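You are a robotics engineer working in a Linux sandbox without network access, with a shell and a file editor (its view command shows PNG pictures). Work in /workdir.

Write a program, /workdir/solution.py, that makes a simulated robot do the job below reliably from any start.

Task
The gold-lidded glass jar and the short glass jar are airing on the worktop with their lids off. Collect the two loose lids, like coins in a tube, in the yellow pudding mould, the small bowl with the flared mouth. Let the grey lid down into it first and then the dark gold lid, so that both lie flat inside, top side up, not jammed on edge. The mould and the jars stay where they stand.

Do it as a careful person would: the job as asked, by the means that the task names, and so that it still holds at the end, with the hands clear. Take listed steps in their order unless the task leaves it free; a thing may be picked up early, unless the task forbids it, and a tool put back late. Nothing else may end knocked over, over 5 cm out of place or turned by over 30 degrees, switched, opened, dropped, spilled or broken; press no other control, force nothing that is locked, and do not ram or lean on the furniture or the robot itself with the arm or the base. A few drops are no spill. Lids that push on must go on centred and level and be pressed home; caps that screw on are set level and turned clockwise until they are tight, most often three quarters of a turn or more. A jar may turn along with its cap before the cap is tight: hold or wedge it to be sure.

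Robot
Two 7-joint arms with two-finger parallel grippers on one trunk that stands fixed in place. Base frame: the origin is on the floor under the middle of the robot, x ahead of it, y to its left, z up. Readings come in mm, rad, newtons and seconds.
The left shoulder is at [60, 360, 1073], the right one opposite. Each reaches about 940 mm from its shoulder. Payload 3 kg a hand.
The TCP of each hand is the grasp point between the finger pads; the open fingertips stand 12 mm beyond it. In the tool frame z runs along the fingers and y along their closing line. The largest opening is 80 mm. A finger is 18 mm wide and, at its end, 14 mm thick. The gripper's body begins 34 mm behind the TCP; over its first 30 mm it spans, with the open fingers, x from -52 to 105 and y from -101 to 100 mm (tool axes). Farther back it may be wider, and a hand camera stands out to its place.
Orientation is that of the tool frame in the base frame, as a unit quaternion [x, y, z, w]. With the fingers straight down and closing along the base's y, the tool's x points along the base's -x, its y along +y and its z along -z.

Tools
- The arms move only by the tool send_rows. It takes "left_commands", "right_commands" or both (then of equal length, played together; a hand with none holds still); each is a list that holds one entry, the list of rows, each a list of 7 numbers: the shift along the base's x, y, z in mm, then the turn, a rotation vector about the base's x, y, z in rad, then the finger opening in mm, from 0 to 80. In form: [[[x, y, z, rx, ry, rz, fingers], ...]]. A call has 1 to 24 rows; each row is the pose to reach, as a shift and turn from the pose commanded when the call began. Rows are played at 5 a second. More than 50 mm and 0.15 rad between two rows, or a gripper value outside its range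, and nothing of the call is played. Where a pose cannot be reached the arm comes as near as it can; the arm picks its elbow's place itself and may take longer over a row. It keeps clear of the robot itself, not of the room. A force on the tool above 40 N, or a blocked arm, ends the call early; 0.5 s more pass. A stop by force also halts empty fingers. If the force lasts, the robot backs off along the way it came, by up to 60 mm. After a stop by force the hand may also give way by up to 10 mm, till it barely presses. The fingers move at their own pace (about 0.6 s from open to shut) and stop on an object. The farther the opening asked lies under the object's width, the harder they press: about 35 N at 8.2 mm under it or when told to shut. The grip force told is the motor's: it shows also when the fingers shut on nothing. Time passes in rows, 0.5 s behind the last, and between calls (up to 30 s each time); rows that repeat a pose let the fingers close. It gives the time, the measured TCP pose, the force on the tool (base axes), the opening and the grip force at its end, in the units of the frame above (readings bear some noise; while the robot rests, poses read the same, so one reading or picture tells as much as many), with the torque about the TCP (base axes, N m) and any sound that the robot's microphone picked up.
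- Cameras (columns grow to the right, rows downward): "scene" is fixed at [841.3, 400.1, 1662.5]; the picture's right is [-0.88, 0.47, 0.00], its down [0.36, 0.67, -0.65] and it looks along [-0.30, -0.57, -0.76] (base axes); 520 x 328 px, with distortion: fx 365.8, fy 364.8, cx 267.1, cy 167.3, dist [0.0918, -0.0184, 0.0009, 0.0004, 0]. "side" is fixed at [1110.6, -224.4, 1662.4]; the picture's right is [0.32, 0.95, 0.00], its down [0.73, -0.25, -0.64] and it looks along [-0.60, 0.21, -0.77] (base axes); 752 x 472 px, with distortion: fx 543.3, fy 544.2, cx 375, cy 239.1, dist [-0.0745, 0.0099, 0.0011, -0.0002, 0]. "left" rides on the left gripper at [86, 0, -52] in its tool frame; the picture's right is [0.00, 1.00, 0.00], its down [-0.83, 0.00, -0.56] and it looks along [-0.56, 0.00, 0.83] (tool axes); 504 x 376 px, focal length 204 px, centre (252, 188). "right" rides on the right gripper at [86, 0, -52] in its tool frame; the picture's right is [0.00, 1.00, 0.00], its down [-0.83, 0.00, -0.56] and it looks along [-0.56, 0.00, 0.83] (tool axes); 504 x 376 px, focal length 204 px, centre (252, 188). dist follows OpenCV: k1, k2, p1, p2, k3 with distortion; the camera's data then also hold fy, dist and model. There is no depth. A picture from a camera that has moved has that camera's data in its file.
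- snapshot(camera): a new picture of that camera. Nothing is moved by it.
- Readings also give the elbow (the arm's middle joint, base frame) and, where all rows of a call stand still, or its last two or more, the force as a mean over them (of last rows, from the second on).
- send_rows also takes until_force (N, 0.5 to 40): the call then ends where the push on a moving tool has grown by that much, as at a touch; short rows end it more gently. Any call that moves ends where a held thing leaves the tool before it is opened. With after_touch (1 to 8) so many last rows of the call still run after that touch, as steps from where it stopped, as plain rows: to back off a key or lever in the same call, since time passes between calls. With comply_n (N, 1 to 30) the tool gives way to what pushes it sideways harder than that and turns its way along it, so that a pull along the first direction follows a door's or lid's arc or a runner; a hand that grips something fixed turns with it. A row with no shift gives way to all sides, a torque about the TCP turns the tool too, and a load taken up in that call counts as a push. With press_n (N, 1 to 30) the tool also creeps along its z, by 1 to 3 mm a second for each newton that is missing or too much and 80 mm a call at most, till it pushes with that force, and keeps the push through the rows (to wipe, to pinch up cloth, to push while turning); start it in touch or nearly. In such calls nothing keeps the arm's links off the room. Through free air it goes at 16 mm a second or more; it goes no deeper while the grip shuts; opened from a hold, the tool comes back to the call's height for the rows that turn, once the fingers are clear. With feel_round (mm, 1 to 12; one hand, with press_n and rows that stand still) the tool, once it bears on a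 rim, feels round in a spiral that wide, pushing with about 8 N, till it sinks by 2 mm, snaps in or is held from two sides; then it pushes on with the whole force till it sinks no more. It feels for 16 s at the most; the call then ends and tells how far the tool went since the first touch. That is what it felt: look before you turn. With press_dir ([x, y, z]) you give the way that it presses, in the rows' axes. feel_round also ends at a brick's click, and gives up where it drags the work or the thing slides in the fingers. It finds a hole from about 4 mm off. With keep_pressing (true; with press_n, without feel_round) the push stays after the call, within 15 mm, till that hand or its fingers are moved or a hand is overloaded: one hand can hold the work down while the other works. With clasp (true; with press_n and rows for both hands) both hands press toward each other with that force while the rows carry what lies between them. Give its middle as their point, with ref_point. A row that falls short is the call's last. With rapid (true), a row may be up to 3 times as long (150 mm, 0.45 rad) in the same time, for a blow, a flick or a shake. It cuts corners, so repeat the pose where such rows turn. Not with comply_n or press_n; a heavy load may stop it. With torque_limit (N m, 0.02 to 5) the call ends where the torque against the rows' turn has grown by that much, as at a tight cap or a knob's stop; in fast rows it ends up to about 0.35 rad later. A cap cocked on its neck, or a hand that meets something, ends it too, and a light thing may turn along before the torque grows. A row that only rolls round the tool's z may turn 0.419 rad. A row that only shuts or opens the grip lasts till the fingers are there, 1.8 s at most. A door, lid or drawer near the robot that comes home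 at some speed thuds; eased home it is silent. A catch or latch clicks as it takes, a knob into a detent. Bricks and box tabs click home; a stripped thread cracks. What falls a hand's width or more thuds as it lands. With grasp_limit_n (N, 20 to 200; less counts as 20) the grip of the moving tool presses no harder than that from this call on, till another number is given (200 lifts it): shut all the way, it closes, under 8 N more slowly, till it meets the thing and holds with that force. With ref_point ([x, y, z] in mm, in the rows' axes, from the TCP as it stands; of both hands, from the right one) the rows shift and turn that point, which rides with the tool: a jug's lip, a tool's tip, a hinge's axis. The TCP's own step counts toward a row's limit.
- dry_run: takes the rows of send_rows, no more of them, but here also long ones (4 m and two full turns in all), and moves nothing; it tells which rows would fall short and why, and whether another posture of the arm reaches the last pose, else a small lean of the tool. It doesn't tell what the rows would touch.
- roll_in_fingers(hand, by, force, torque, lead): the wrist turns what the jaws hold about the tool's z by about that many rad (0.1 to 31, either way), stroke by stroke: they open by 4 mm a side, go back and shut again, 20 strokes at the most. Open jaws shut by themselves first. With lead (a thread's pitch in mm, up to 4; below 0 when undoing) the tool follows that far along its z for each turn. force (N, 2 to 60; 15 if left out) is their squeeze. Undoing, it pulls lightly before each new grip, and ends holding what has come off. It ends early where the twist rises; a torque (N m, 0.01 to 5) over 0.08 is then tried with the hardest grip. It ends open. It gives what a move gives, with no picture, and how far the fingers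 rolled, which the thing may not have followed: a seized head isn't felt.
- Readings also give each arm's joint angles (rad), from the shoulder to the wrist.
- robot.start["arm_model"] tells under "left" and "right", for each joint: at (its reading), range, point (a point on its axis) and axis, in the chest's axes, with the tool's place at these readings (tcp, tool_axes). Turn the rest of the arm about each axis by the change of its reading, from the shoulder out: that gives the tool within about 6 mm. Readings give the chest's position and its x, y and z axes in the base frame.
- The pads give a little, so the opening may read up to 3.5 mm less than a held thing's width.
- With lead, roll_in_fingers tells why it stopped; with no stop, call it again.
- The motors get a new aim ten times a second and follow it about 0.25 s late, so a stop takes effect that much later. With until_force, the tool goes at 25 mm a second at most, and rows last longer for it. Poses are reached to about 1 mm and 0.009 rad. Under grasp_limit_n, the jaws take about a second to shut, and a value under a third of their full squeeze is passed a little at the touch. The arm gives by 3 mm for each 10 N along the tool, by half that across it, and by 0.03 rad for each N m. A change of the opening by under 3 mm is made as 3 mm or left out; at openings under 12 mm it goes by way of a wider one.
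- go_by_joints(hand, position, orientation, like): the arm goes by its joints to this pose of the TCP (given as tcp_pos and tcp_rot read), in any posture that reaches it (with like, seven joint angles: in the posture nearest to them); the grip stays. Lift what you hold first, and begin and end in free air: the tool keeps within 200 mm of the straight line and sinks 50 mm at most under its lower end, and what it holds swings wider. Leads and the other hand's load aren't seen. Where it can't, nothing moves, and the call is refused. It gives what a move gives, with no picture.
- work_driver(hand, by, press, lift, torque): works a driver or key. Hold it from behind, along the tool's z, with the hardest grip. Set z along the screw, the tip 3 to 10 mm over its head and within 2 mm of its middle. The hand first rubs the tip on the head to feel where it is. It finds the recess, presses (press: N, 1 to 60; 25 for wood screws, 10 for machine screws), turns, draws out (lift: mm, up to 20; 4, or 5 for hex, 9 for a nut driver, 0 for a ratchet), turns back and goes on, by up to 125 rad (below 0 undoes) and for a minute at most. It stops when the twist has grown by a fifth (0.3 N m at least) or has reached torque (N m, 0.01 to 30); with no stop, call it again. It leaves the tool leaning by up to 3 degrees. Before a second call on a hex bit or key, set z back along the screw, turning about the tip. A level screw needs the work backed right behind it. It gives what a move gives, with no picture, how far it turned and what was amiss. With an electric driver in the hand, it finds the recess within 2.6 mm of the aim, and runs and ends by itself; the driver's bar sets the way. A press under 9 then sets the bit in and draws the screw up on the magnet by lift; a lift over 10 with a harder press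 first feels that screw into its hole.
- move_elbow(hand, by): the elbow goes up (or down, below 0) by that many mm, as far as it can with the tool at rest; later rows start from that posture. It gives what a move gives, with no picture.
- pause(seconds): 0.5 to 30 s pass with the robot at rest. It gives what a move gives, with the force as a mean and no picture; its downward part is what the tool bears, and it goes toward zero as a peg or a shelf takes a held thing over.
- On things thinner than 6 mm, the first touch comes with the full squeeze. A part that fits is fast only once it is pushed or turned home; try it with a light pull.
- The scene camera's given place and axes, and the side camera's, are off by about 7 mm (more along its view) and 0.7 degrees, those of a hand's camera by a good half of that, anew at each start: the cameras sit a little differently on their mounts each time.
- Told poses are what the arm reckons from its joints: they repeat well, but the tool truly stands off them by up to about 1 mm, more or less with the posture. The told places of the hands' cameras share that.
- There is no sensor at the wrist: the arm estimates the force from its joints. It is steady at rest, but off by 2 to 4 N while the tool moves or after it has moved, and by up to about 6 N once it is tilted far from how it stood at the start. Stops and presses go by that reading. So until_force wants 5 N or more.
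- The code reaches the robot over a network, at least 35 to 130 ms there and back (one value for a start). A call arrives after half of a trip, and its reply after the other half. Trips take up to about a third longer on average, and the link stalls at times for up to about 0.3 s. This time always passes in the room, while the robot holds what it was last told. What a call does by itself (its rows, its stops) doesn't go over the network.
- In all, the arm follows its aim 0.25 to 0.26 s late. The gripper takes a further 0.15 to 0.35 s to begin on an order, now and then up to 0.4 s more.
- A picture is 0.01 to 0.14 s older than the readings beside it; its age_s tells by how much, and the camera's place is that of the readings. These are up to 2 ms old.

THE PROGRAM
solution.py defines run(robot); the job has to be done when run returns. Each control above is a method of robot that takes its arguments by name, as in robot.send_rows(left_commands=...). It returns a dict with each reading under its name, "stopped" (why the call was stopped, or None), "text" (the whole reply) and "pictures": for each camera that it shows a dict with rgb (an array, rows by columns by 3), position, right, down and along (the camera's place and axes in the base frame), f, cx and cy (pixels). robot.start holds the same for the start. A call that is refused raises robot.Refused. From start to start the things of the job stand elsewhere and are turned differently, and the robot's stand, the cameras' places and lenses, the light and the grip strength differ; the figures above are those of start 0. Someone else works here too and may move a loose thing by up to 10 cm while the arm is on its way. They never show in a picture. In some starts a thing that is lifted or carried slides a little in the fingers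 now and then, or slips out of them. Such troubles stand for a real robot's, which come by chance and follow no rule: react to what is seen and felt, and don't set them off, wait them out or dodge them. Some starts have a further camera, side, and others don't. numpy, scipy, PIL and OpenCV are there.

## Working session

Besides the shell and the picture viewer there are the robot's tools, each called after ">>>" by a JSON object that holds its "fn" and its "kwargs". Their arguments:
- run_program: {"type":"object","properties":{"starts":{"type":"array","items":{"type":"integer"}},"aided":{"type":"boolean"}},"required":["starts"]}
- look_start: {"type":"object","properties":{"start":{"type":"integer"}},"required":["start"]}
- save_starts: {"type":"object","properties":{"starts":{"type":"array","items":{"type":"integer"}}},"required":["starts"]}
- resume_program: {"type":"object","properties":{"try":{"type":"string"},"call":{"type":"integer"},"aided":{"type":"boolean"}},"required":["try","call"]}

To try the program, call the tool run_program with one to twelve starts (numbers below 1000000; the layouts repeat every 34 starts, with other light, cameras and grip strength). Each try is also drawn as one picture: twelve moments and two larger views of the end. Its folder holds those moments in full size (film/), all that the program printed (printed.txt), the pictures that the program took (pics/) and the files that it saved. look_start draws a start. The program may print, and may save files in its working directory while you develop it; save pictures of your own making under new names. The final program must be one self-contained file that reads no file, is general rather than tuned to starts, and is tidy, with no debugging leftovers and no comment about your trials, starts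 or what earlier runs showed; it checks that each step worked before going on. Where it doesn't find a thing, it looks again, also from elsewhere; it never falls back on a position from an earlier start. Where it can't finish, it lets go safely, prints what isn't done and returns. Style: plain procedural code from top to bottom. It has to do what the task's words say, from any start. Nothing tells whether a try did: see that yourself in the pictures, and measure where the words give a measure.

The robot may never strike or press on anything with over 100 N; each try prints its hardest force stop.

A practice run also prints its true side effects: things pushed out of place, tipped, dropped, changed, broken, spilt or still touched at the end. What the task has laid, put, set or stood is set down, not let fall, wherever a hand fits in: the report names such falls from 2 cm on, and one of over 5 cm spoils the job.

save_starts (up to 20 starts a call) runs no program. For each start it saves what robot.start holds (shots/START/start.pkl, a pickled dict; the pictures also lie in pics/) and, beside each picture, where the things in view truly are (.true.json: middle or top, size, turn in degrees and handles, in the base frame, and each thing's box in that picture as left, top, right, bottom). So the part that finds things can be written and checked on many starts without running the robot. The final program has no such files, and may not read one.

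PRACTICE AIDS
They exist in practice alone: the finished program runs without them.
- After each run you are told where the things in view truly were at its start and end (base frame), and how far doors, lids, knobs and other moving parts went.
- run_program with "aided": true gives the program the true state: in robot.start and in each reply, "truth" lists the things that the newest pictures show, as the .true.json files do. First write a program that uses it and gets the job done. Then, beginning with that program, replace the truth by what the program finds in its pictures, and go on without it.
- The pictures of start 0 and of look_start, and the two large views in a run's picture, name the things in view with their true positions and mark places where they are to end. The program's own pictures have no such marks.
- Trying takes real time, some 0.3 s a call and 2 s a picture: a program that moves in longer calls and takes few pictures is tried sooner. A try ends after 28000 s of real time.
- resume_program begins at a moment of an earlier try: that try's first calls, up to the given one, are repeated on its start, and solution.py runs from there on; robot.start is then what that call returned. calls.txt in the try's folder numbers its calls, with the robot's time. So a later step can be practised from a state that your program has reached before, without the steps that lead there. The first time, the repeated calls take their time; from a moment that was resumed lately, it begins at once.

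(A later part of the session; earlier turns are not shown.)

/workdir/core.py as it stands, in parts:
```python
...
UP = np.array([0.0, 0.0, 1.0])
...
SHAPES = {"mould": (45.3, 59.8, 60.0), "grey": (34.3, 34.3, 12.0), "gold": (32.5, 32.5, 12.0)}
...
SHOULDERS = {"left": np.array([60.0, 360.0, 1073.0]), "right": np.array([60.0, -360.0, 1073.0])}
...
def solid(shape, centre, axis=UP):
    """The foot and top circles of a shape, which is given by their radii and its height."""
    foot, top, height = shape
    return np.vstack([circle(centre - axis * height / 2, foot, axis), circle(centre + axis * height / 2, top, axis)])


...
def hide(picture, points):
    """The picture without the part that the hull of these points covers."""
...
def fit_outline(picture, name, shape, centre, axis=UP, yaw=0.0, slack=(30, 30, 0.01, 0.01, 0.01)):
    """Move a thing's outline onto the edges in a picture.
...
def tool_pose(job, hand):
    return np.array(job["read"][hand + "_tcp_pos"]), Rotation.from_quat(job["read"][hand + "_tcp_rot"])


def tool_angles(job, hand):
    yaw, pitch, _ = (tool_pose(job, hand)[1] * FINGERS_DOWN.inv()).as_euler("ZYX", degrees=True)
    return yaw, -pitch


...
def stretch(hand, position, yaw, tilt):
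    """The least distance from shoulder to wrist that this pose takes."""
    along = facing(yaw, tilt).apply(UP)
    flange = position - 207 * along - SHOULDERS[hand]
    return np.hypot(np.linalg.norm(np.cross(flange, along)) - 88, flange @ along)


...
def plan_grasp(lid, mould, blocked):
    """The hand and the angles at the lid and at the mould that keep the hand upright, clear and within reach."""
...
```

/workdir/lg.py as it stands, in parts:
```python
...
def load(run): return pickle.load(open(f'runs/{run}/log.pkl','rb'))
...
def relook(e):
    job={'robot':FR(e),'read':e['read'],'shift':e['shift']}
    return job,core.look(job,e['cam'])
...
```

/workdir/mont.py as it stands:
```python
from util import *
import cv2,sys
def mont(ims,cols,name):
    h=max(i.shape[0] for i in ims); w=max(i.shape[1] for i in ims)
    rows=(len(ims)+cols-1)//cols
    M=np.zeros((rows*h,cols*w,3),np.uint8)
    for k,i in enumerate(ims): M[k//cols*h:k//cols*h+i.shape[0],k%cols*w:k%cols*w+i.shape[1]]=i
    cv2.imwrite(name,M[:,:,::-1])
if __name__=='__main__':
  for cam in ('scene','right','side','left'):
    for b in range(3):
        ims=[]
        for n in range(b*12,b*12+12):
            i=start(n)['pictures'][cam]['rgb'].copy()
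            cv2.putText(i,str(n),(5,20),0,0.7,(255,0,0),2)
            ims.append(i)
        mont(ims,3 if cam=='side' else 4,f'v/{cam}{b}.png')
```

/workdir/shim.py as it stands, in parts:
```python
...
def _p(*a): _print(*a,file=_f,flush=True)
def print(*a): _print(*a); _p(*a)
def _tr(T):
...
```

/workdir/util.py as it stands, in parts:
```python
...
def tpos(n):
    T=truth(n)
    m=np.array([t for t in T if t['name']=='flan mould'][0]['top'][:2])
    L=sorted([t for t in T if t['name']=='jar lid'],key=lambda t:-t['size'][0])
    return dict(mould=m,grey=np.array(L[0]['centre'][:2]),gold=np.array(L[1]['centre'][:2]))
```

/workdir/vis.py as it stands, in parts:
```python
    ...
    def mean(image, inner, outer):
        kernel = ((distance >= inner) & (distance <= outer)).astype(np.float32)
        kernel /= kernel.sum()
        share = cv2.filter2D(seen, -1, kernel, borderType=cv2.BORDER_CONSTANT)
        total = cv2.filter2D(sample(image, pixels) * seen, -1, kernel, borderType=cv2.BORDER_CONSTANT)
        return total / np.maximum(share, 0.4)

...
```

>>> {"fn": "run_program", "kwargs": {"starts": [0,1,2,5,6,7,8,10,11,12,13,19], "aided": true}}

```text
start 0: the program ran to its end; ended at 78 s after 59 calls; force stops 0; side effects: none; picture: runs/007_start0/film.png
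truly, at the start (base frame, mm): jar lid middle [760.0, 100.0, 906.0], turned -90.0 degrees; flan mould top [781.0, -76.0, 904.0], turned -7.0 degrees; jar lid middle [760.0, -210.0, 906.0], turned -90.0 degrees; pudding mould middle [781.0, -76.0, 930.0], turned -7.0 degrees
truly, at the end (base frame, mm): jar lid middle [779.0, -75.0, 910.0], turned -77.0 degrees; flan mould top [781.0, -77.0, 904.0], turned -7.0 degrees; jar lid middle [781.0, -76.0, 922.0], turned -110.0 degrees
truly, parts that move: top left kitchen bench drawer slides from 0 (shut) to 635 (open) mm: 0 at the start, 0 to 0 on the way, 0 at the end; second left kitchen bench drawer slides from 0 (shut) to 635 (open) mm: 0 at the start, 0 to 0 on the way, 0 at the end
grey at [766.2  93.2 906. ] mould [788.  -84.8 930. ] ('right', [[48.0, 15.0], [21.0, 15.0]])
STOP 16.2 stopped in row 4 (right hand): the held thing left the tool; the comma
lie grey [0.01 0.05 0.04] [0.01 0.02 0.17] [780.2 -72.7 916.2] 0.6 0.08 1.0
grey at [774.2  51.1 906. ] mould [781.1 -76.3 930. ] ('left', [[-46.0, 15.0], [-31.0, 15.0]])
lie grey [ 0.1   0.41 -0.43] [0.11 0.41 0.65] [779.  -74.9 915. ] 1.4 1.0 0.72
gold at [ 755.5 -210.2  906. ] mould [781.3 -76.3 930. ] ('right', [[42.0, 0.0], [21.0, 0.0]])
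lie gold [ 0.07  0.12 -0.1 ] [0.05 0.1  0.5 ] [780.3 -76.  927.4] 0.7 1.0 1.0

start 1: the program ran to its end; ended at 56 s after 46 calls; force stops 0; side effects: none; picture: runs/007_start1/film.png
truly, at the start (base frame, mm): jar lid middle [810.0, 150.0, 906.0], turned -90.0 degrees; flan mould top [801.0, 34.0, 904.0], turned -98.0 degrees; jar lid middle [810.0, -160.0, 906.0], turned -90.0 degrees; pudding mould middle [801.0, 34.0, 930.0], turned -98.0 degrees
truly, at the end (base frame, mm): jar lid middle [800.0, 35.0, 910.0], turned -50.0 degrees; flan mould top [801.0, 34.0, 904.0], turned -98.0 degrees; jar lid middle [799.0, 34.0, 922.0], turned -76.0 degrees
truly, parts that move: top left kitchen bench drawer slides from 0 (shut) to 635 (open) mm: 0 at the start, 0 to 0 on the way, 0 at the end; second left kitchen bench drawer slides from 0 (shut) to 635 (open) mm: 0 at the start, 0 to 0 on the way, 0 at the end
grey at [800.5 141.5 906. ] mould [790.4  29.  930. ] ('left', [[-61.0, 12.0], [-24.0, 12.0]])
lie grey [ 0.1   0.4  -0.33] [0.1  0.39 0.76] [798.5  34.4 914.8] 1.0 1.0 1.0
gold at [ 797.3 -169.2  906. ] mould [800.9  33.6 930. ] ('right', [[15.0, 15.0], [28.0, 15.0]])
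lie gold [ 0.03  0.06 -0.34] [0.07 0.16 0.73] [800.2  34.8 927.6] 0.6 1.0 1.0

start 2: the program ran to its end; ended at 72 s after 56 calls; force stops 0; side effects: none; picture: runs/007_start2/film.png
truly, at the start (base frame, mm): jar lid middle [810.0, 100.0, 906.0], turned -90.0 degrees; flan mould top [737.0, -43.0, 904.0], turned -179.0 degrees; jar lid middle [810.0, -210.0, 906.0], turned -90.0 degrees
truly, at the end (base frame, mm): jar lid middle [736.0, -43.0, 910.0], turned -129.0 degrees; flan mould top [737.0, -43.0, 904.0], turned -179.0 degrees; jar lid middle [737.0, -44.0, 922.0], turned -76.0 degrees
truly, parts that move: top left kitchen bench drawer slides from 0 (shut) to 635 (open) mm: 0 at the start, 0 to 0 on the way, 0 at the end; second left kitchen bench drawer slides from 0 (shut) to 635 (open) mm: 0 at the start, 0 to 0 on the way, 0 at the end
grey at [819.7  90.  906. ] mould [742.6 -51.2 930. ] ('left', [[18.0, 8.0], [-31.0, 8.0]])
STOP 14.0 stopped in row 5 (left hand): the held thing left the tool; the comman
lie grey [ 0.01  0.07 -0.04] [0.   0.01 0.11] [736.5 -44.8 916.2] 0.7 0.08 1.0
grey at [817.5  92.4 906. ] mould [736.  -42.6 930. ] ('left', [[18.0, 5.0], [-31.0, 5.0]])
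lie grey [ 0.11  0.41 -0.28] [0.1  0.39 0.62] [735.4 -42.  915.4] 0.5 1.0 1.0
gold at [ 809.2 -219.3  906. ] mould [736.1 -42.4 930. ] ('right', [[11.0, 0.0], [25.0, 0.0]])
lie gold [ 0.07  0.15 -0.16] [0.06 0.08 0.58] [736.1 -44.7 926.6] 0.5 1.0 1.0

start 5: the program ran to its end; ended at 57 s after 46 calls; force stops 0; side effects: none; picture: runs/007_start5/film.png
truly, at the start (base frame, mm): jar lid middle [760.0, 150.0, 906.0], turned -90.0 degrees; flan mould top [731.0, -15.0, 904.0], turned 22.0 degrees; jar lid middle [760.0, -160.0, 906.0], turned -90.0 degrees; pudding mould middle [731.0, -15.0, 930.0], turned 22.0 degrees; tongs middle [925.0, 135.0, 915.0], turned -87.0 degrees
truly, at the end (base frame, mm): jar lid middle [730.0, -15.0, 910.0], turned -65.0 degrees; flan mould top [731.0, -16.0, 904.0], turned 22.0 degrees; jar lid middle [730.0, -16.0, 922.0], turned -34.0 degrees
truly, parts that move: top left kitchen bench drawer slides from 0 (shut) to 635 (open) mm: 0 at the start, 0 to 0 on the way, 0 at the end; second left kitchen bench drawer slides from 0 (shut) to 635 (open) mm: 0 at the start, 0 to 0 on the way, 0 at the end
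grey at [777.9 146.4 906. ] mould [746.9 -17.1 930. ] ('left', [[-54.0, 0.0], [-29.0, 0.0]])
lie grey [ 0.11  0.44 -0.26] [0.11 0.39 0.63] [731.  -15.8 915.2] 0.6 1.0 1.0
gold at [ 774.6 -162.5  906. ] mould [732.2 -15.9 930. ] ('right', [[-30.0, 0.0], [27.0, 0.0]])
lie gold [ 0.07  0.14 -0.2 ] [0.06 0.11 0.59] [729.3 -18.1 926.3] 1.8 0.99 1.0

start 6: the program ran to its end; ended at 60 s after 46 calls; force stops 0; side effects: none; picture: runs/007_start6/film.png
truly, at the start (base frame, mm): jar lid middle [760.0, 150.0, 906.0], turned -90.0 degrees; flan mould top [689.0, -38.0, 904.0], turned 5.0 degrees; jar lid middle [760.0, -160.0, 906.0], turned -90.0 degrees; pudding mould middle [689.0, -38.0, 930.0], turned 5.0 degrees
truly, at the end (base frame, mm): jar lid middle [689.0, -38.0, 910.0], turned -105.0 degrees; flan mould top [689.0, -38.0, 904.0], turned 5.0 degrees; jar lid middle [688.0, -39.0, 922.0], turned -149.0 degrees
truly, parts that move: top left kitchen bench drawer slides from 0 (shut) to 635 (open) mm: 0 at the start, 0 to 0 on the way, 0 at the end; second left kitchen bench drawer slides from 0 (shut) to 635 (open) mm: 0 at the start, 0 to 0 on the way, 0 at the end
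grey at [759.4 146.  906. ] mould [693.1 -35.7 930. ] ('left', [[-17.0, 0.0], [-32.0, 0.0]])
lie grey [ 0.11  0.46 -0.25] [0.11 0.39 0.55] [688.4 -39.  915.5] 0.5 1.0 1.0
gold at [ 761.9 -159.4  906. ] mould [688.9 -38.5 930. ] ('right', [[83.0, 0.0], [27.0, 0.0]])
lie gold [ 0.07  0.16 -0.18] [0.06 0.09 0.65] [687.5 -38.8 927.4] 1.9 1.0 1.0

start 7: the program ran to its end; ended at 57 s after 46 calls; force stops 0; side effects: none; picture: runs/007_start7/film.png
truly, at the start (base frame, mm): jar lid middle [760.0, 100.0, 906.0], turned -90.0 degrees; flan mould top [749.0, -68.0, 904.0], turned 142.0 degrees; jar lid middle [760.0, -210.0, 906.0], turned -90.0 degrees; pudding mould middle [749.0, -68.0, 930.0], turned 142.0 degrees
truly, at the end (base frame, mm): jar lid middle [749.0, -68.0, 910.0], turned -79.0 degrees; flan mould top [749.0, -69.0, 904.0], turned 142.0 degrees; jar lid middle [748.0, -69.0, 922.0], turned -125.0 degrees
truly, parts that move: top left kitchen bench drawer slides from 0 (shut) to 635 (open) mm: 0 at the start, 0 to 0 on the way, 0 at the end; second left kitchen bench drawer slides from 0 (shut) to 635 (open) mm: 0 at the start, 0 to 0 on the way, 0 at the end
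grey at [756.9 104.5 906. ] mould [751.2 -58.3 930. ] ('left', [[-43.0, 5.0], [-31.0, 5.0]])
lie grey [ 0.1   0.43 -0.36] [0.1  0.38 0.72] [748.3 -68.3 915.2] 0.8 1.0 1.0
gold at [ 760.6 -197.1  906. ] mould [749.1 -68.5 930. ] ('right', [[58.0, 0.0], [23.0, 0.0]])
lie gold [ 0.07  0.16 -0.11] [0.06 0.11 0.62] [747.7 -69.  926.4] 1.1 0.99 1.0

start 8: the program ran to its end; ended at 60 s after 46 calls; force stops 0; side effects: none; picture: runs/007_start8/film.png
truly, at the start (base frame, mm): jar lid middle [710.0, 150.0, 906.0], turned -90.0 degrees; flan mould top [677.0, 18.0, 904.0], turned 126.0 degrees; jar lid middle [710.0, -160.0, 906.0], turned -90.0 degrees; pudding mould middle [677.0, 18.0, 930.0], turned 126.0 degrees; slice of bread middle [924.0, -280.0, 924.0]; slice of bread middle [924.0, -155.0, 924.0]; wooden board middle [925.0, -220.0, 909.0], turned -90.0 degrees; teaspoon middle [835.0, -460.0, 907.0], turned -88.0 degrees
truly, at the end (base frame, mm): jar lid middle [679.0, 19.0, 910.0], turned -55.0 degrees; flan mould top [678.0, 17.0, 904.0], turned 126.0 degrees; jar lid middle [677.0, 18.0, 922.0], turned -106.0 degrees
truly, parts that move: top left kitchen bench drawer slides from 0 (shut) to 635 (open) mm: 0 at the start, 0 to 0 on the way, 0 at the end; second left kitchen bench drawer slides from 0 (shut) to 635 (open) mm: 0 at the start, 0 to 0 on the way, 0 at the end
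grey at [705.2 152.2 906. ] mould [679.7  26.5 930. ] ('left', [[-63.0, 0.0], [-28.0, 0.0]])
lie grey [ 0.11  0.44 -0.31] [0.1  0.38 0.63] [679.2  19.5 915.4] 1.5 1.0 1.0
gold at [ 715.1 -148.   906. ] mould [678.6  18.2 930. ] ('right', [[48.0, 0.0], [31.0, 0.0]])
lie gold [ 0.07  0.13 -0.23] [0.07 0.09 0.75] [677.6  18.6 926.9] 1.7 1.0 1.0

start 10: the program ran to its end; ended at 57 s after 44 calls; force stops 0; side effects: none; picture: runs/007_start10/film.png
truly, at the start (base frame, mm): jar lid middle [810.0, 150.0, 906.0], turned -90.0 degrees; flan mould top [723.0, -42.0, 904.0], turned 174.0 degrees; jar lid middle [810.0, -160.0, 906.0], turned -90.0 degrees; pudding mould middle [723.0, -42.0, 930.0], turned 174.0 degrees
truly, at the end (base frame, mm): jar lid middle [723.0, -42.0, 910.0], turned -106.0 degrees; flan mould top [723.0, -43.0, 904.0], turned 174.0 degrees; jar lid middle [723.0, -42.0, 922.0], turned -56.0 degrees
truly, parts that move: top left kitchen bench drawer slides from 0 (shut) to 635 (open) mm: 0 at the start, 0 to 0 on the way, 0 at the end; second left kitchen bench drawer slides from 0 (shut) to 635 (open) mm: 0 at the start, 0 to 0 on the way, 0 at the end
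grey at [803.5 151.7 906. ] mould [721.5 -40.8 930. ] ('left', [[-16.0, 0.0], [-31.0, 0.0]])
lie grey [ 0.1   0.39 -0.29] [0.1  0.39 0.61] [722.1 -41.5 915. ] 0.4 1.0 1.0
gold at [ 812.4 -160.   906. ] mould [723.3 -41.7 930. ] ('right', [[-8.0, 0.0], [26.0, 0.0]])
lie gold [ 0.06  0.16 -0.2 ] [0.06 0.09 0.57] [723.9 -42.9 926.9] 1.8 1.0 1.0

start 11: the program ran to its end; ended at 57 s after 46 calls; force stops 0; side effects: none; picture: runs/007_start11/film.png
truly, at the start (base frame, mm): jar lid middle [710.0, 200.0, 906.0], turned -90.0 degrees; flan mould top [652.0, 6.0, 904.0], turned 96.0 degrees; jar lid middle [710.0, -110.0, 906.0], turned -90.0 degrees; pudding mould middle [652.0, 6.0, 930.0], turned 96.0 degrees; tongs middle [875.0, 185.0, 915.0], turned -87.0 degrees
truly, at the end (base frame, mm): jar lid middle [651.0, 7.0, 910.0], turned -111.0 degrees; flan mould top [652.0, 6.0, 904.0], turned 96.0 degrees; jar lid middle [652.0, 5.0, 922.0], turned -27.0 degrees
truly, parts that move: top left kitchen bench drawer slides from 0 (shut) to 635 (open) mm: 0 at the start, 0 to 0 on the way, 0 at the end; second left kitchen bench drawer slides from 0 (shut) to 635 (open) mm: 0 at the start, 0 to 0 on the way, 0 at the end
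grey at [701.9 216.9 906. ] mould [648.1  14.7 930. ] ('left', [[-13.0, 0.0], [-30.0, 0.0]])
lie grey [ 0.11  0.45 -0.3 ] [0.1  0.35 0.5 ] [650.4   6.1 915.5] 0.8 1.0 1.0
gold at [ 711.  -102.7  906. ] mould [652.5   6.1 930. ] ('right', [[-31.0, -5.0], [32.0, -5.0]])
lie gold [ 0.07  0.12 -0.28] [0.05 0.07 0.73] [651.4   6.  927. ] 0.8 1.0 1.0

start 12: the program ran to its end; ended at 61 s after 47 calls; force stops 0; side effects: none; picture: runs/007_start12/film.png
truly, at the start (base frame, mm): jar lid middle [760.0, 100.0, 906.0], turned -90.0 degrees; flan mould top [703.0, -50.0, 904.0], turned 160.0 degrees; jar lid middle [760.0, -210.0, 906.0], turned -90.0 degrees; pudding mould middle [703.0, -50.0, 930.0], turned 160.0 degrees
truly, at the end (base frame, mm): jar lid middle [700.0, -50.0, 910.0], turned -60.0 degrees; flan mould top [703.0, -52.0, 904.0], turned 160.0 degrees; jar lid middle [702.0, -52.0, 922.0], turned -47.0 degrees
truly, parts that move: top left kitchen bench drawer slides from 0 (shut) to 635 (open) mm: 0 at the start, 0 to 0 on the way, 0 at the end; second left kitchen bench drawer slides from 0 (shut) to 635 (open) mm: 0 at the start, 0 to 0 on the way, 0 at the end
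grey at [744.6  85.  906. ] mould [693.6 -63.3 930. ] ('left', [[-67.0, 0.0], [-34.0, 0.0]])
lie grey [ 0.11  0.43 -0.29] [0.11 0.4  0.57] [699.  -50.8 915.5] 0.7 1.0 1.0
gold at [ 759.4 -213.3  906. ] mould [701.4 -51.8 930. ] ('right', [[-18.0, 0.0], [26.0, 0.0]])
lie gold [ 0.07  0.15 -0.17] [0.05 0.08 0.85] [701.9 -52.2 926.5] 2.2 1.0 1.0

start 13: the program ran to its end; ended at 57 s after 46 calls; force stops 0; side effects: none; picture: runs/007_start13/film.png
truly, at the start (base frame, mm): jar lid middle [760.0, 150.0, 906.0], turned -90.0 degrees; flan mould top [682.0, -15.0, 904.0], turned 41.0 degrees; jar lid middle [760.0, -160.0, 906.0], turned -90.0 degrees; pudding mould middle [682.0, -15.0, 930.0], turned 41.0 degrees
truly, at the end (base frame, mm): jar lid middle [682.0, -14.0, 910.0], turned -108.0 degrees; flan mould top [682.0, -15.0, 904.0], turned 41.0 degrees; jar lid middle [681.0, -16.0, 922.0], turned -50.0 degrees
truly, parts that move: top left kitchen bench drawer slides from 0 (shut) to 635 (open) mm: 0 at the start, 0 to 0 on the way, 0 at the end; second left kitchen bench drawer slides from 0 (shut) to 635 (open) mm: 0 at the start, 0 to 0 on the way, 0 at the end
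grey at [757.  156.7 906. ] mould [682.6  -9.7 930. ] ('left', [[-16.0, 0.0], [-31.0, 0.0]])
lie grey [ 0.12  0.45 -0.29] [0.1  0.36 0.63] [681.2 -14.8 915.3] 0.9 1.0 1.0
gold at [ 761.4 -152.1  906. ] mould [682.  -16.1 930. ] ('right', [[-13.0, 0.0], [29.0, 0.0]])
lie gold [ 0.07  0.14 -0.24] [0.06 0.09 0.67] [681.7 -16.1 926.7] 1.9 1.0 1.0

start 19: the program ran to its end; ended at 60 s after 48 calls; force stops 0; side effects: none; picture: runs/007_start19/film.png
truly, at the start (base frame, mm): jar lid middle [810.0, 150.0, 906.0], turned -90.0 degrees; flan mould top [863.0, 37.0, 904.0], turned 1.0 degrees; jar lid middle [810.0, -160.0, 906.0], turned -90.0 degrees; pudding mould middle [863.0, 37.0, 930.0], turned 1.0 degrees
truly, at the end (base frame, mm): jar lid middle [861.0, 36.0, 910.0], turned -90.0 degrees; flan mould top [862.0, 37.0, 904.0], turned 1.0 degrees; jar lid middle [862.0, 34.0, 922.0], turned -80.0 degrees
truly, parts that move: top left kitchen bench drawer slides from 0 (shut) to 635 (open) mm: 0 at the start, 0 to 0 on the way, 0 at the end; second left kitchen bench drawer slides from 0 (shut) to 635 (open) mm: 0 at the start, 0 to 0 on the way, 0 at the end
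grey at [803.6 154.8 906. ] mould [856.8  41.6 930. ] ('left', [[-23.0, 20.0], [-22.0, 20.0]])
lie grey [ 0.09  0.39 -0.44] [0.11 0.41 0.59] [860.2  35.8 916.3] 2.8 1.0 0.63
gold at [ 801.9 -156.7  906. ] mould [862.6  35.  930. ] ('right', [[15.0, 30.0], [26.0, 32.0]])
lie gold [ 0.03  0.04 -0.46] [0.06 0.15 0.59] [860.6  31.7 926.9] 1.1 1.0 0.73
```

```bash
cd /workdir && sed -i 's/^def print(\*a): _print(\*a); _p(\*a)/def print(*a):\n    _p(*a)\n    if a[0] not in ("lie","grey","gold"): _print(*a)/' shim.py && cat core.py shim.py > solution.py && grep -n "def print" -A2 solution.py
```

```text
542:def print(*a):
543-    _p(*a)
544-    if a[0] not in ("lie","grey","gold"): _print(*a)
```

>>> {"fn": "run_program", "kwargs": {"starts": [14,15,16,18,20,21,22,23,24,25,26,27], "aided": true}}

```text
start 14: the program ran to its end; ended at 55 s after 46 calls; force stops 0; side effects: none; picture: runs/008_start14/film.png
truly, at the start (base frame, mm): jar lid middle [710.0, 150.0, 906.0], turned -90.0 degrees; flan mould top [657.0, 7.0, 904.0], turned -171.0 degrees; jar lid middle [710.0, -160.0, 906.0], turned -90.0 degrees; pudding mould middle [657.0, 7.0, 930.0], turned -171.0 degrees; teaspoon middle [835.0, -460.0, 907.0], turned -88.0 degrees; slice of bread middle [924.0, -280.0, 924.0]; wooden board middle [925.0, -220.0, 909.0], turned -90.0 degrees; mug middle [930.0, -460.0, 947.0], turned 110.0 degrees; slice of bread middle [924.0, -156.0, 924.0]
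truly, at the end (base frame, mm): jar lid middle [658.0, 7.0, 910.0], turned -153.0 degrees; flan mould top [658.0, 7.0, 904.0], turned -172.0 degrees; jar lid middle [661.0, 6.0, 922.0], turned -105.0 degrees
truly, parts that move: top left kitchen bench drawer slides from 0 (shut) to 635 (open) mm: 0 at the start, 0 to 0 on the way, 0 at the end; second left kitchen bench drawer slides from 0 (shut) to 635 (open) mm: 0 at the start, 0 to 0 on the way, 0 at the end

start 15: the program ran to its end; ended at 60 s after 48 calls; force stops 0; side effects: none; picture: runs/008_start15/film.png
truly, at the start (base frame, mm): jar lid middle [810.0, 200.0, 906.0], turned -90.0 degrees; flan mould top [775.0, 21.0, 904.0], turned -129.0 degrees; jar lid middle [810.0, -110.0, 906.0], turned -90.0 degrees
truly, at the end (base frame, mm): jar lid middle [774.0, 21.0, 910.0], turned -106.0 degrees; flan mould top [775.0, 20.0, 904.0], turned -129.0 degrees; jar lid middle [774.0, 21.0, 922.0], turned -126.0 degrees
truly, parts that move: top left kitchen bench drawer slides from 0 (shut) to 635 (open) mm: 0 at the start, 0 to 0 on the way, 0 at the end; second left kitchen bench drawer slides from 0 (shut) to 635 (open) mm: 0 at the start, 0 to 0 on the way, 0 at the end

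start 16: the program ran to its end; ended at 58 s after 45 calls; force stops 0; side effects: none; picture: runs/008_start16/film.png
truly, at the start (base frame, mm): jar lid middle [810.0, 150.0, 906.0], turned -90.0 degrees; flan mould top [717.0, -16.0, 904.0], turned 37.0 degrees; jar lid middle [810.0, -160.0, 906.0], turned -90.0 degrees; pudding mould middle [717.0, -16.0, 930.0], turned 37.0 degrees
truly, at the end (base frame, mm): jar lid middle [715.0, -19.0, 910.0], turned -107.0 degrees; flan mould top [717.0, -17.0, 904.0], turned 37.0 degrees; jar lid middle [715.0, -18.0, 922.0], turned -63.0 degrees
truly, parts that move: top left kitchen bench drawer slides from 0 (shut) to 635 (open) mm: 0 at the start, 0 to 0 on the way, 0 at the end; second left kitchen bench drawer slides from 0 (shut) to 635 (open) mm: 0 at the start, 0 to 0 on the way, 0 at the end

start 18: the program ran to its end; ended at 56 s after 46 calls; force stops 0; side effects: none; picture: runs/008_start18/film.png
truly, at the start (base frame, mm): jar lid middle [760.0, 100.0, 906.0], turned -90.0 degrees; flan mould top [665.0, -69.0, 904.0], turned 175.0 degrees; jar lid middle [760.0, -210.0, 906.0], turned -90.0 degrees; pudding mould middle [665.0, -69.0, 930.0], turned 175.0 degrees
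truly, at the end (base frame, mm): jar lid middle [664.0, -68.0, 910.0], turned -105.0 degrees; flan mould top [665.0, -69.0, 904.0], turned 175.0 degrees; jar lid middle [664.0, -70.0, 922.0], turned -48.0 degrees
truly, parts that move: top left kitchen bench drawer slides from 0 (shut) to 635 (open) mm: 0 at the start, 0 to 0 on the way, 0 at the end; second left kitchen bench drawer slides from 0 (shut) to 635 (open) mm: 0 at the start, 0 to 0 on the way, 0 at the end

start 20: the program ran to its end; ended at 61 s after 46 calls; force stops 0; side effects: none; picture: runs/008_start20/film.png
truly, at the start (base frame, mm): jar lid middle [710.0, 150.0, 906.0], turned -90.0 degrees; flan mould top [713.0, -23.0, 904.0], turned 122.0 degrees; jar lid middle [710.0, -160.0, 906.0], turned -90.0 degrees; pudding mould middle [713.0, -23.0, 930.0], turned 122.0 degrees
truly, at the end (base frame, mm): jar lid middle [712.0, -23.0, 910.0], turned -87.0 degrees; flan mould top [713.0, -24.0, 904.0], turned 123.0 degrees; jar lid middle [713.0, -24.0, 922.0], turned -7.0 degrees
truly, parts that move: top left kitchen bench drawer slides from 0 (shut) to 635 (open) mm: 0 at the start, 0 to 0 on the way, 0 at the end; second left kitchen bench drawer slides from 0 (shut) to 635 (open) mm: 0 at the start, 0 to 0 on the way, 0 at the end

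start 21: the program ran to its end; ended at 59 s after 46 calls; force stops 0; side effects: none; picture: runs/008_start21/film.png
truly, at the start (base frame, mm): jar lid middle [810.0, 150.0, 906.0], turned -90.0 degrees; flan mould top [758.0, -9.0, 904.0], turned 147.0 degrees; jar lid middle [810.0, -160.0, 906.0], turned -90.0 degrees; pudding mould middle [758.0, -9.0, 930.0], turned 147.0 degrees
truly, at the end (base frame, mm): jar lid middle [757.0, -9.0, 910.0], turned -140.0 degrees; flan mould top [758.0, -10.0, 904.0], turned 147.0 degrees; jar lid middle [757.0, -11.0, 922.0], turned -33.0 degrees
truly, parts that move: top left kitchen bench drawer slides from 0 (shut) to 635 (open) mm: 0 at the start, 0 to 0 on the way, 0 at the end; second left kitchen bench drawer slides from 0 (shut) to 635 (open) mm: 0 at the start, 0 to 0 on the way, 0 at the end

start 22: the program ran to its end; ended at 56 s after 46 calls; force stops 0; side effects: none; picture: runs/008_start22/film.png
truly, at the start (base frame, mm): jar lid middle [810.0, 100.0, 906.0], turned -90.0 degrees; flan mould top [717.0, -42.0, 904.0], turned 96.0 degrees; jar lid middle [810.0, -210.0, 906.0], turned -90.0 degrees; pudding mould middle [717.0, -42.0, 930.0], turned 96.0 degrees
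truly, at the end (base frame, mm): jar lid middle [716.0, -42.0, 910.0], turned -132.0 degrees; flan mould top [717.0, -42.0, 904.0], turned 96.0 degrees; jar lid middle [716.0, -42.0, 922.0], turned -75.0 degrees
truly, parts that move: top left kitchen bench drawer slides from 0 (shut) to 635 (open) mm: 0 at the start, 0 to 0 on the way, 0 at the end; second left kitchen bench drawer slides from 0 (shut) to 635 (open) mm: 0 at the start, 0 to 0 on the way, 0 at the end

start 23: the program ran to its end; ended at 58 s after 47 calls; force stops 0; side effects: none; picture: runs/008_start23/film.png
truly, at the start (base frame, mm): jar lid middle [810.0, 150.0, 906.0], turned -90.0 degrees; flan mould top [847.0, 16.0, 904.0], turned 171.0 degrees; jar lid middle [810.0, -160.0, 906.0], turned -90.0 degrees; pudding mould middle [847.0, 16.0, 930.0], turned 171.0 degrees
truly, at the end (base frame, mm): jar lid middle [846.0, 17.0, 910.0], turned -83.0 degrees; flan mould top [847.0, 17.0, 904.0], turned 171.0 degrees; jar lid middle [846.0, 16.0, 922.0], turned -79.0 degrees
truly, parts that move: top left kitchen bench drawer slides from 0 (shut) to 635 (open) mm: 0 at the start, 0 to 0 on the way, 0 at the end; second left kitchen bench drawer slides from 0 (shut) to 635 (open) mm: 0 at the start, 0 to 0 on the way, 0 at the end

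start 24: the program ran to its end; ended at 58 s after 46 calls; force stops 0; side effects: none; picture: runs/008_start24/film.png
truly, at the start (base frame, mm): jar lid middle [810.0, 100.0, 906.0], turned -90.0 degrees; flan mould top [813.0, -18.0, 904.0], turned -176.0 degrees; jar lid middle [810.0, -210.0, 906.0], turned -90.0 degrees; pudding mould middle [813.0, -18.0, 930.0], turned -176.0 degrees; tongs middle [975.0, 85.0, 915.0], turned -87.0 degrees
truly, at the end (base frame, mm): jar lid middle [812.0, -17.0, 910.0], turned -52.0 degrees; flan mould top [813.0, -18.0, 904.0], turned -176.0 degrees; jar lid middle [811.0, -16.0, 922.0], turned -82.0 degrees
truly, parts that move: top left kitchen bench drawer slides from 0 (shut) to 635 (open) mm: 0 at the start, 0 to 0 on the way, 0 at the end; second left kitchen bench drawer slides from 0 (shut) to 635 (open) mm: 0 at the start, 0 to 0 on the way, 0 at the end

start 25: the program ran to its end; ended at 50 s after 39 calls; force stops 0; side effects: jar/cap was dropped, not set down; picture: runs/008_start25/film.png
truly, at the start (base frame, mm): jar lid middle [760.0, 150.0, 906.0], turned -90.0 degrees; flan mould top [776.0, -34.0, 904.0], turned 75.0 degrees; jar lid middle [760.0, -160.0, 906.0], turned -90.0 degrees
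truly, at the end (base frame, mm): jar lid middle [772.0, -30.0, 910.0], turned -103.0 degrees; flan mould top [776.0, -34.0, 904.0], turned 75.0 degrees; jar lid middle [774.0, -34.0, 922.0], turned -112.0 degrees
truly, parts that move: top left kitchen bench drawer slides from 0 (shut) to 635 (open) mm: 0 at the start, 0 to 0 on the way, 0 at the end; second left kitchen bench drawer slides from 0 (shut) to 635 (open) mm: 0 at the start, 0 to 0 on the way, 0 at the end

start 26: the program ran to its end; ended at 60 s after 46 calls; force stops 0; side effects: none; picture: runs/008_start26/film.png
truly, at the start (base frame, mm): jar lid middle [710.0, 200.0, 906.0], turned -90.0 degrees; flan mould top [657.0, 32.0, 904.0], turned 110.0 degrees; jar lid middle [710.0, -110.0, 906.0], turned -90.0 degrees; pudding mould middle [657.0, 32.0, 930.0], turned 110.0 degrees
truly, at the end (base frame, mm): jar lid middle [657.0, 32.0, 910.0], turned -134.0 degrees; flan mould top [657.0, 32.0, 904.0], turned 110.0 degrees; jar lid middle [655.0, 33.0, 922.0], turned -114.0 degrees
truly, parts that move: top left kitchen bench drawer slides from 0 (shut) to 635 (open) mm: 0 at the start, 0 to 0 on the way, 0 at the end; second left kitchen bench drawer slides from 0 (shut) to 635 (open) mm: 0 at the start, 0 to 0 on the way, 0 at the end

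start 27: the program ran to its end; ended at 57 s after 46 calls; force stops 0; side effects: none; picture: runs/008_start27/film.png
truly, at the start (base frame, mm): jar lid middle [760.0, 150.0, 906.0], turned -90.0 degrees; flan mould top [674.0, 15.0, 904.0], turned -90.0 degrees; jar lid middle [760.0, -160.0, 906.0], turned -90.0 degrees; pudding mould middle [674.0, 15.0, 930.0], turned -90.0 degrees
truly, at the end (base frame, mm): jar lid middle [674.0, 15.0, 910.0], turned -132.0 degrees; flan mould top [674.0, 15.0, 904.0], turned -90.0 degrees; jar lid middle [673.0, 14.0, 922.0], turned -74.0 degrees
truly, parts that move: top left kitchen bench drawer slides from 0 (shut) to 635 (open) mm: 0 at the start, 0 to 0 on the way, 0 at the end; second left kitchen bench drawer slides from 0 (shut) to 635 (open) mm: 0 at the start, 0 to 0 on the way, 0 at the end
```

```bash
cd /workdir && cut -c1-200 runs/008_start25/trace.txt | head -34; echo; grep -B4 -A3 "left the tool" runs/007_start0/trace.txt runs/007_start2/trace.txt -h | cut -c1-200
```

```text
  #look 0 scene find gold=[760.0, -160.0, 906.0]/0 grey=[760.0, 150.0, 906.0]/0 mould=[776.0, -34.0, 904.0]/None
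    #fit mould [770.  -22.9 930. ] lean 0.0 vis 1.00 agr 0.96
  #look 1 scene find gold=[760.0, -160.0, 906.0]/0 grey=[760.0, 150.0, 906.0]/0 mould=[776.0, -34.0, 904.0]/None
    #fit grey [753.9 162.2 906. ] lean 0.0 vis 1.00 agr 0.87
grey at [753.9 162.2 906. ] mould [770.  -22.9 930. ] ('left', [[-16.0, 5.0], [-28.0, 5.0]])
  #send 2.3 right [459.8, -360.3, 1203.0] [ 0. -0.] gap 80.0 0.1 F [0.4, -0.2, -0.2]  
  #send 4.9 left [754.3, 162.4, 994.2] [-16.   5.] gap 80.0 0.0 F [0.4, -0.7, 0.0]  
  #look 2 left pick gold=[760.0, -160.0, 906.0]/0 grey=[760.0, 150.0, 906.0]/0 mould=[776.0, -34.0, 930.0]/0
    #fit grey [760.8 149.  906. ] lean 0.0 vis 1.00 agr 1.00
  #send 6.1 left [760.4, 149.1, 985.9] [-16.   5.] gap 80.0 0.1 F [0.5, -0.4, -1.5]  
  #send 7.5 left [760.8, 149.5, 936.7] [-16.   5.] gap 80.0 0.0 F [0.3, -1.6, -0.4]  
  #look 3 left pick gold=[760.0, -160.0, 906.0]/0 grey=[760.0, 150.0, 906.0]/0 mould=[776.0, -34.0, 930.0]/0
  #send 9.7 left [760.9, 148.6, 916.6] [-16.   5.] gap 80.0 0.1 F [1.0, -1.5, 0.9]  
  #send 11.5 left [760.9, 148.7, 916.7] [-16.   5.] gap 67.6 37.0 F [1.0, -1.3, 0.9]  
  #send 13.1 left [760.5, 148.4, 994.8] [-16.   5.] gap 67.6 37.1 F [2.2, 0.4, -1.0]  
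  #look 4 left lower gold=[760.0, -160.0, 906.0]/0 grey=[759.0, 149.0, 984.0]/0 mould=[776.0, -34.0, 930.0]/0
  #send 15.3 left [770.9, -22.7, 994.8] [-28.   5.] gap 67.6 37.0 F [-0.1, 0.5, -2.2]  
  #look 5 left lower gold=[760.0, -160.0, 906.0]/0 grey=[770.0, -22.0, 984.0]/0 mould=[776.0, -34.0, 930.0]/0
    #fit grey [770.  -22.4 983.5] lean 0.4 vis 0.78 agr 1.00
    #fit mould [776.7 -34.6 930. ] lean 0.0 vis 0.62 agr 0.88
    #fit mould [776.7 -34.5 930. ] lean 0.0 vis 0.62 agr 0.88
  #send 16.7 left [774.7, -31.3, 995.8] [-28.   5.] gap 67.6 36.6 F [0.8, -0.4, -1.5]  ['left hand out of reach, approached as far as the arm can:row 1 (row 1: the arm is stretched; short by 4.0 mm an
  #send 18.4 left [767.0, -29.1, 1072.9] [-29.  10.] gap 79.6 0.0 F [-1.6, -2.4, -1.4]  
  #look 6 left inspect gold=[760.0, -160.0, 906.0]/0 grey=[771.0, -30.0, 910.0]/0 mould=[776.0, -34.0, 930.0]/0
    #fit mould [776.6 -35.1 930. ] lean 0.0 vis 1.00 agr 0.92
    #fit face [771.3 -31.3 916. ] lean 1.2 vis 0.81 agr 1.00
lie grey [ 0.1   0.43 -0.33] [0.11 0.42 0.67] [771.3 -31.3 916. ] 1.2 1.0 0.81
  #look 7 scene find gold=[760.0, -160.0, 906.0]/0 grey=[771.0, -30.0, 910.0]/0 mould=[776.0, -34.0, 930.0]/0
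    #fit gold [ 752. -151.  906.] lean 0.0 vis 1.00 agr 0.99
    #fit gold [ 752.1 -151.1  906. ] lean 0.0 vis 1.00 agr 0.97
gold at [ 752.1 -151.1  906. ] mould [776.6 -35.1 930. ] ('right', [[47.0, 10.0], [24.0, 10.0]])
  #send 22.6 left [459.8, 359.6, 1203.4] [-0.  0.] gap 79.6 0.0 F [2.7, -1.2, -0.5]  
  #send 25.8 right [751.6, -151.4, 995.3] [47. 10.] gap 80.0 0.1 F [0.4, -0.4, -1.1]  
  #look 8 right pick gold=[760.0, -160.0, 906.0]/0 grey=[771.0, -30.0, 910.0]/0 mould=[776.0, -34.0, 930.0]/0

  #send 10.9 right [758.9, 101.1, 917.2] [48. 15.] gap 80.0 0.1 F [1.8, 0.0, 3.0]  
  #send 12.9 right [758.9, 101.0, 917.3] [48. 15.] gap 68.5 35.0 F [1.7, 0.0, 3.1]  
  #send 14.6 right [758.9, 101.2, 994.8] [48. 15.] gap 68.5 34.7 F [-1.3, -0.5, 2.4]  
  #look 4 right lower gold=[760.0, -210.0, 906.0]/0 grey=[760.0, 100.0, 983.0]/0 mould=[781.0, -76.0, 930.0]/0
  #send 16.2 right [773.3, 5.1, 995.0] [34. 15.] gap 0.0 27.0 F [1.4, 0.0, 0.5] stopped in row 4 (right hand): the held thing left the tool; the commanded pose is now the 
  #send 17.6 right [793.0, -82.8, 1067.5] [21.  6.] gap 80.0 0.0 F [-0.5, -0.8, 0.6]  
  #look 5 right inspect gold=[760.0, -210.0, 906.0]/0 grey=[769.0, 60.0, 906.0]/0 mould=[781.0, -76.0, 930.0]/0
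    #fit mould [781.1 -76.3 930. ] lean 0.0 vis 1.00 agr 0.96
--
  #send 8.1 left [809.9, 100.2, 937.0] [18.  8.] gap 80.0 0.1 F [-2.4, -1.0, 0.3]  
  #look 3 left pick gold=[810.0, -210.0, 906.0]/0 grey=[810.0, 100.0, 906.0]/0 mould=[737.0, -43.0, 930.0]/0
  #send 10.3 left [809.8, 101.3, 916.9] [18.  8.] gap 80.0 0.0 F [-1.2, -1.0, 0.7]  
  #send 12.3 left [809.8, 101.3, 916.9] [18.  8.] gap 68.2 26.7 F [-1.2, -1.1, 0.7]  
  #send 14.0 left [809.3, 100.9, 994.8] [18.  8.] gap 58.2 0.1 F [-0.5, -1.6, 1.4] stopped in row 5 (left hand): the held thing left the tool; the commanded pose is now the  
  #look 4 left lower gold=[810.0, -210.0, 906.0]/0 grey=[808.0, 102.0, 906.0]/0 mould=[737.0, -43.0, 930.0]/0
  #send 16.4 left [740.1, -50.0, 1071.0] [-31.   8.] gap 80.0 0.0 F [-0.3, -2.0, 0.5]  
  #look 5 left inspect gold=[810.0, -210.0, 906.0]/0 grey=[808.0, 102.0, 906.0]/0 mould=[737.0, -43.0, 930.0]/0
```

```bash
cd /workdir && cat > t5.py <<'EOF'
from lg import *
import glob,re
print(stretch('left',np.array([776.7,-34.5,995]),-28.4,5),stretch('left',np.array([774.7,-31.3,995.8]),-28.4,5))
S=[]
for f in sorted(glob.glob('runs/00[78]_*/trace.txt')):
    for l in open(f):
        m=re.match(r'\s+#send \S+ (\w+) \[(.*?)\] \[(.*?)\]',l)
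        if m:
            p=np.array(eval(m[2])); a=[float(x) for x in m[3].split()]
            S.append((round(stretch(m[1],p,*a),1),f[5:16],m[1],p.tolist(),a,'short' in l))
S.sort(reverse=True)
for s in S[:14]: print(s)
print([s for s in S if s[-1]])
EOF
python3 t5.py; grep -h "#look.*lower" runs/00[78]_*/trace.txt | grep -oP "(grey|gold)=\[[^\]]*, 9[4-9]\d\.0\]/\d+" | sed 's/.*, //' | sort | uniq -c
```

```text
722.5214859002135 719.4089655063642
(np.float64(719.4), '008_start25', 'left', [774.7, -31.3, 995.8], [-28.0, 5.0], True)
(np.float64(717.5), '008_start15', 'left', [777.4, 20.3, 995.2], [-26.0, -0.0], False)
(np.float64(716.2), '007_start7/', 'left', [749.3, -68.6, 995.3], [-31.0, 5.0], False)
(np.float64(715.7), '007_start19', 'left', [861.7, 38.1, 995.2], [-21.0, 20.0], False)
(np.float64(715.6), '007_start7/', 'left', [748.6, -68.3, 995.7], [-31.0, 5.0], False)
(np.float64(715.6), '007_start7/', 'left', [748.4, -68.8, 995.2], [-31.0, 5.0], False)
(np.float64(715.6), '007_start19', 'left', [861.1, 36.7, 994.7], [-22.0, 20.0], False)
(np.float64(715.5), '007_start19', 'left', [860.9, 36.5, 995.0], [-22.0, 20.0], False)
(np.float64(714.7), '008_start21', 'left', [759.2, -9.7, 995.1], [-28.0, 0.0], False)
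(np.float64(714.6), '008_start15', 'left', [774.3, 20.6, 995.0], [-26.0, 0.0], False)
(np.float64(714.4), '008_start15', 'left', [774.1, 20.7, 995.5], [-26.0, -0.0], False)
(np.float64(713.4), '008_start21', 'left', [757.8, -9.7, 994.6], [-28.0, 0.0], False)
(np.float64(713.2), '008_start21', 'left', [757.2, -10.1, 995.6], [-28.0, -0.0], False)
(np.float64(713.1), '008_start24', 'right', [813.3, -18.4, 994.9], [25.0, 10.0], False)
[(np.float64(719.4), '008_start25', 'left', [774.7, -31.3, 995.8], [-28.0, 5.0], True)]
      2 940.0]/0
      7 941.0]/0
      2 941.0]/1
      7 942.0]/0
      2 942.0]/1
      1 943.0]/0
      1 943.0]/1
      1 944.0]/0
      1 944.0]/1
      1 946.0]/0
      5 947.0]/0
      1 947.0]/1
      1 947.0]/3
      4 948.0]/0
      7 949.0]/0
      1 949.0]/1
      2 950.0]/0
      2 979.0]/0
      2 982.0]/0
      9 983.0]/0
      3 983.0]/1
      1 983.0]/3
     33 984.0]/0
      3 984.0]/1
      1 984.0]/3
     40 985.0]/0
     10 985.0]/1
     11 986.0]/0
      2 986.0]/1
```

```bash
cd /workdir && cat > t6.py <<'EOF'
from lg import *
import glob,os
R={'lid':[], 'held':[], 'mould':[], 'insp':[]}
for run in sorted(sum((glob.glob('runs/'+a+'_*') for a in sys.argv[1:]),[])):
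    run=os.path.basename(run); L=load(run)
    for i,e in enumerate(L):
        if e['cam'] not in SHOULDERS: continue
        job,p=relook(e); pos,turn=tool_pose(job,e['cam']); yaw,tilt=tool_angles(job,e['cam']); n=e['thing']
        F=Rotation.from_euler('z',-yaw,degrees=True)
        if e['by']=='pick' and pos[2]>980:
            t=np.array(e['truth'][n][0]); f=fit_outline(hide(p,solid(SHAPES['mould'],e['mould'])),n,SHAPES[n],t)
            R['lid'].append([*F.apply(f['centre']-t)[:2],f['agreeing'],f['visible'],tilt,run])
        if e['by']=='lower' and pos[2]>985 and np.linalg.norm(pos[:2]-e['mould'][:2])<10 and e['truth'][n][0][2]>950:
            t=np.array(e['truth'][n][0]); f=fit_outline(p,n,SHAPES[n],pos-[0,0,11],UP,yaw,(8,1,5,3,12))
            R['held'].append([*F.apply(f['centre']-t),np.degrees(np.arccos(f['axis'][2]))-e['truth'][n][1],f['agreeing'],f['visible'],tilt,run])
            m=np.array([*e['truth']['mould'][0][:2],930]); f=fit_outline(hide(p,solid(SHAPES[n],t)),'mould',SHAPES['mould'],m)
            R['mould'].append([*F.apply(f['centre']-m)[:2],f['agreeing'],f['visible'],tilt,run])
        if e['by']=='inspect':
            m=np.array([*e['truth']['mould'][0][:2],930]); f=fit_outline(p,'mould',SHAPES['mould'],m)
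            R['insp'].append([*F.apply(f['centre']-m)[:2],f['agreeing'],f['visible'],tilt,run])
np.set_printoptions(suppress=True,precision=2)
for k,v in R.items():
    A=np.array([x[:-1] for x in v]); print(k,len(A),'\n mean',A.mean(0),'\n sd',A.std(0),'\n min',A.min(0),'\n max',A.max(0))
    for j in np.argsort(A[:,-3])[:4]: print('    ',A[j],v[j][-1])
EOF
python3 t6.py 007 008
```

```text
lid 51 
 mean [ 0.35 -0.09  0.94  1.    4.28] 
 sd [0.64 0.68 0.09 0.   7.59] 
 min [-1.81 -2.29  0.67  1.   -5.04] 
 max [ 1.72  1.7   1.    1.   29.83]
     [-1.81 -0.95  0.67  1.   29.83] 007_start19
     [-0.95 -0.06  0.69  1.   20.07] 008_start23
     [ 0.22  0.38  0.73  1.   -0.04] 007_start7
     [-0.08 -0.73  0.74  1.   -0.  ] 008_start20
held 68 
 mean [ 0.47 -0.03 -1.03  0.43  0.92  0.78  4.44] 
 sd [0.64 0.54 0.54 0.46 0.12 0.01 8.28] 
 min [-0.84 -1.16 -2.48 -0.8   0.47  0.76 -5.1 ] 
 max [ 1.7   1.68  0.55  1.49  1.    0.81 32.63]
     [-0.27 -0.69 -1.9  -0.8   0.47  0.78 32.63] 007_start19
     [ 0.21 -0.38 -2.48 -0.77  0.49  0.78 32.57] 007_start19
     [ 0.83 -0.48 -1.3  -0.57  0.54  0.79 25.11] 008_start23
     [-0.43  0.32 -0.92  0.19  0.73  0.78 10.15] 008_start25
mould 68 
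 mean [-0.31 -0.21  0.95  0.67  4.44] 
 sd [0.66 0.6  0.07 0.05 8.28] 
 min [-2.55 -1.96  0.64  0.59 -5.1 ] 
 max [ 1.08  0.89  1.    0.82 32.63]
     [-1.69 -0.16  0.64  0.82 32.57] 007_start19
     [-2.55 -0.58  0.74  0.82 32.63] 007_start19
     [-0.57  0.42  0.8   0.72 10.24] 008_start24
     [-0.34  0.09  0.84  0.74 14.82] 007_start1
insp 50 
 mean [ 0.18 -0.27  0.97  1.    4.86] 
 sd [0.77 0.83 0.03 0.   5.74] 
 min [-1.97 -2.4   0.9   1.   -0.35] 
 max [ 2.06  1.74  1.    1.   20.25]
     [0.13 0.1  0.9  1.   8.35] 008_start15
     [-0.45 -1.19  0.91  1.    1.85] 007_start2
     [1.01 0.56 0.91 1.   5.79] 008_start21
     [ 0.59 -1.02  0.91  1.    4.2 ] 008_start22
```

```bash
cd /workdir; grep "979.0\]\|982.0\]" runs/00[78]_*/trace.txt | cut -c1-170; cat > t7.py <<'EOF'
from lg import *
from util import tpos
import time
rng=np.random.default_rng(0); bad=[];N=0;t=time.time()
for n in range(34):
    T=tpos(n); m=np.array([*T['mould'],930])
    for k in range(10):
        name=('grey','gold')[k%2]
        if k<6:
            a=rng.uniform(0,6.283); l=T[name]+rng.uniform(60,100)*np.array([np.cos(a),np.sin(a)])
        else:
            d=T[name]-m[:2]; a=np.arctan2(d[1],d[0])+rng.normal(0,0.3); l=m[:2]+rng.uniform(80,110)*np.array([np.cos(a),np.sin(a)])
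        d=np.linalg.norm(l-m[:2])
        if d<80: continue
        N+=1
        p=plan_grasp(np.array([*l,906]),m,[])
        if p is None: bad.append((n,k,l.round().tolist(),m[:2].tolist(),round(d)))
print(N,len(bad),(time.time()-t)/N)
for b in bad[:40]: print(b)
EOF
python3 t7.py
```

```text
runs/007_start12/trace.txt:  #look 5 left lower gold=[760.0, -210.0, 906.0]/0 grey=[693.0, -62.0, 982.0]/0 mould=[703.0, -50.0, 930.0]/0
runs/007_start12/trace.txt:  #look 6 left lower gold=[760.0, -210.0, 906.0]/0 grey=[703.0, -50.0, 982.0]/0 mould=[703.0, -50.0, 930.0]/0
runs/008_start15/trace.txt:  #look 5 left lower gold=[810.0, -110.0, 906.0]/0 grey=[753.0, 21.0, 979.0]/0 mould=[775.0, 21.0, 930.0]/0
runs/008_start15/trace.txt:  #look 6 left lower gold=[810.0, -110.0, 906.0]/0 grey=[778.0, 20.0, 979.0]/0 mould=[775.0, 21.0, 930.0]/0
330 5 0.2325265429236672
(0, 6, [825.0, -8.0], [781.0, -76.0], 81)
(3, 3, [840.0, -67.0], [741.0, -46.0], 102)
(3, 7, [838.0, -97.0], [741.0, -46.0], 110)
(10, 7, [814.0, -65.0], [723.0, -42.0], 94)
(16, 8, [796.0, 39.0], [717.0, -16.0], 97)
```

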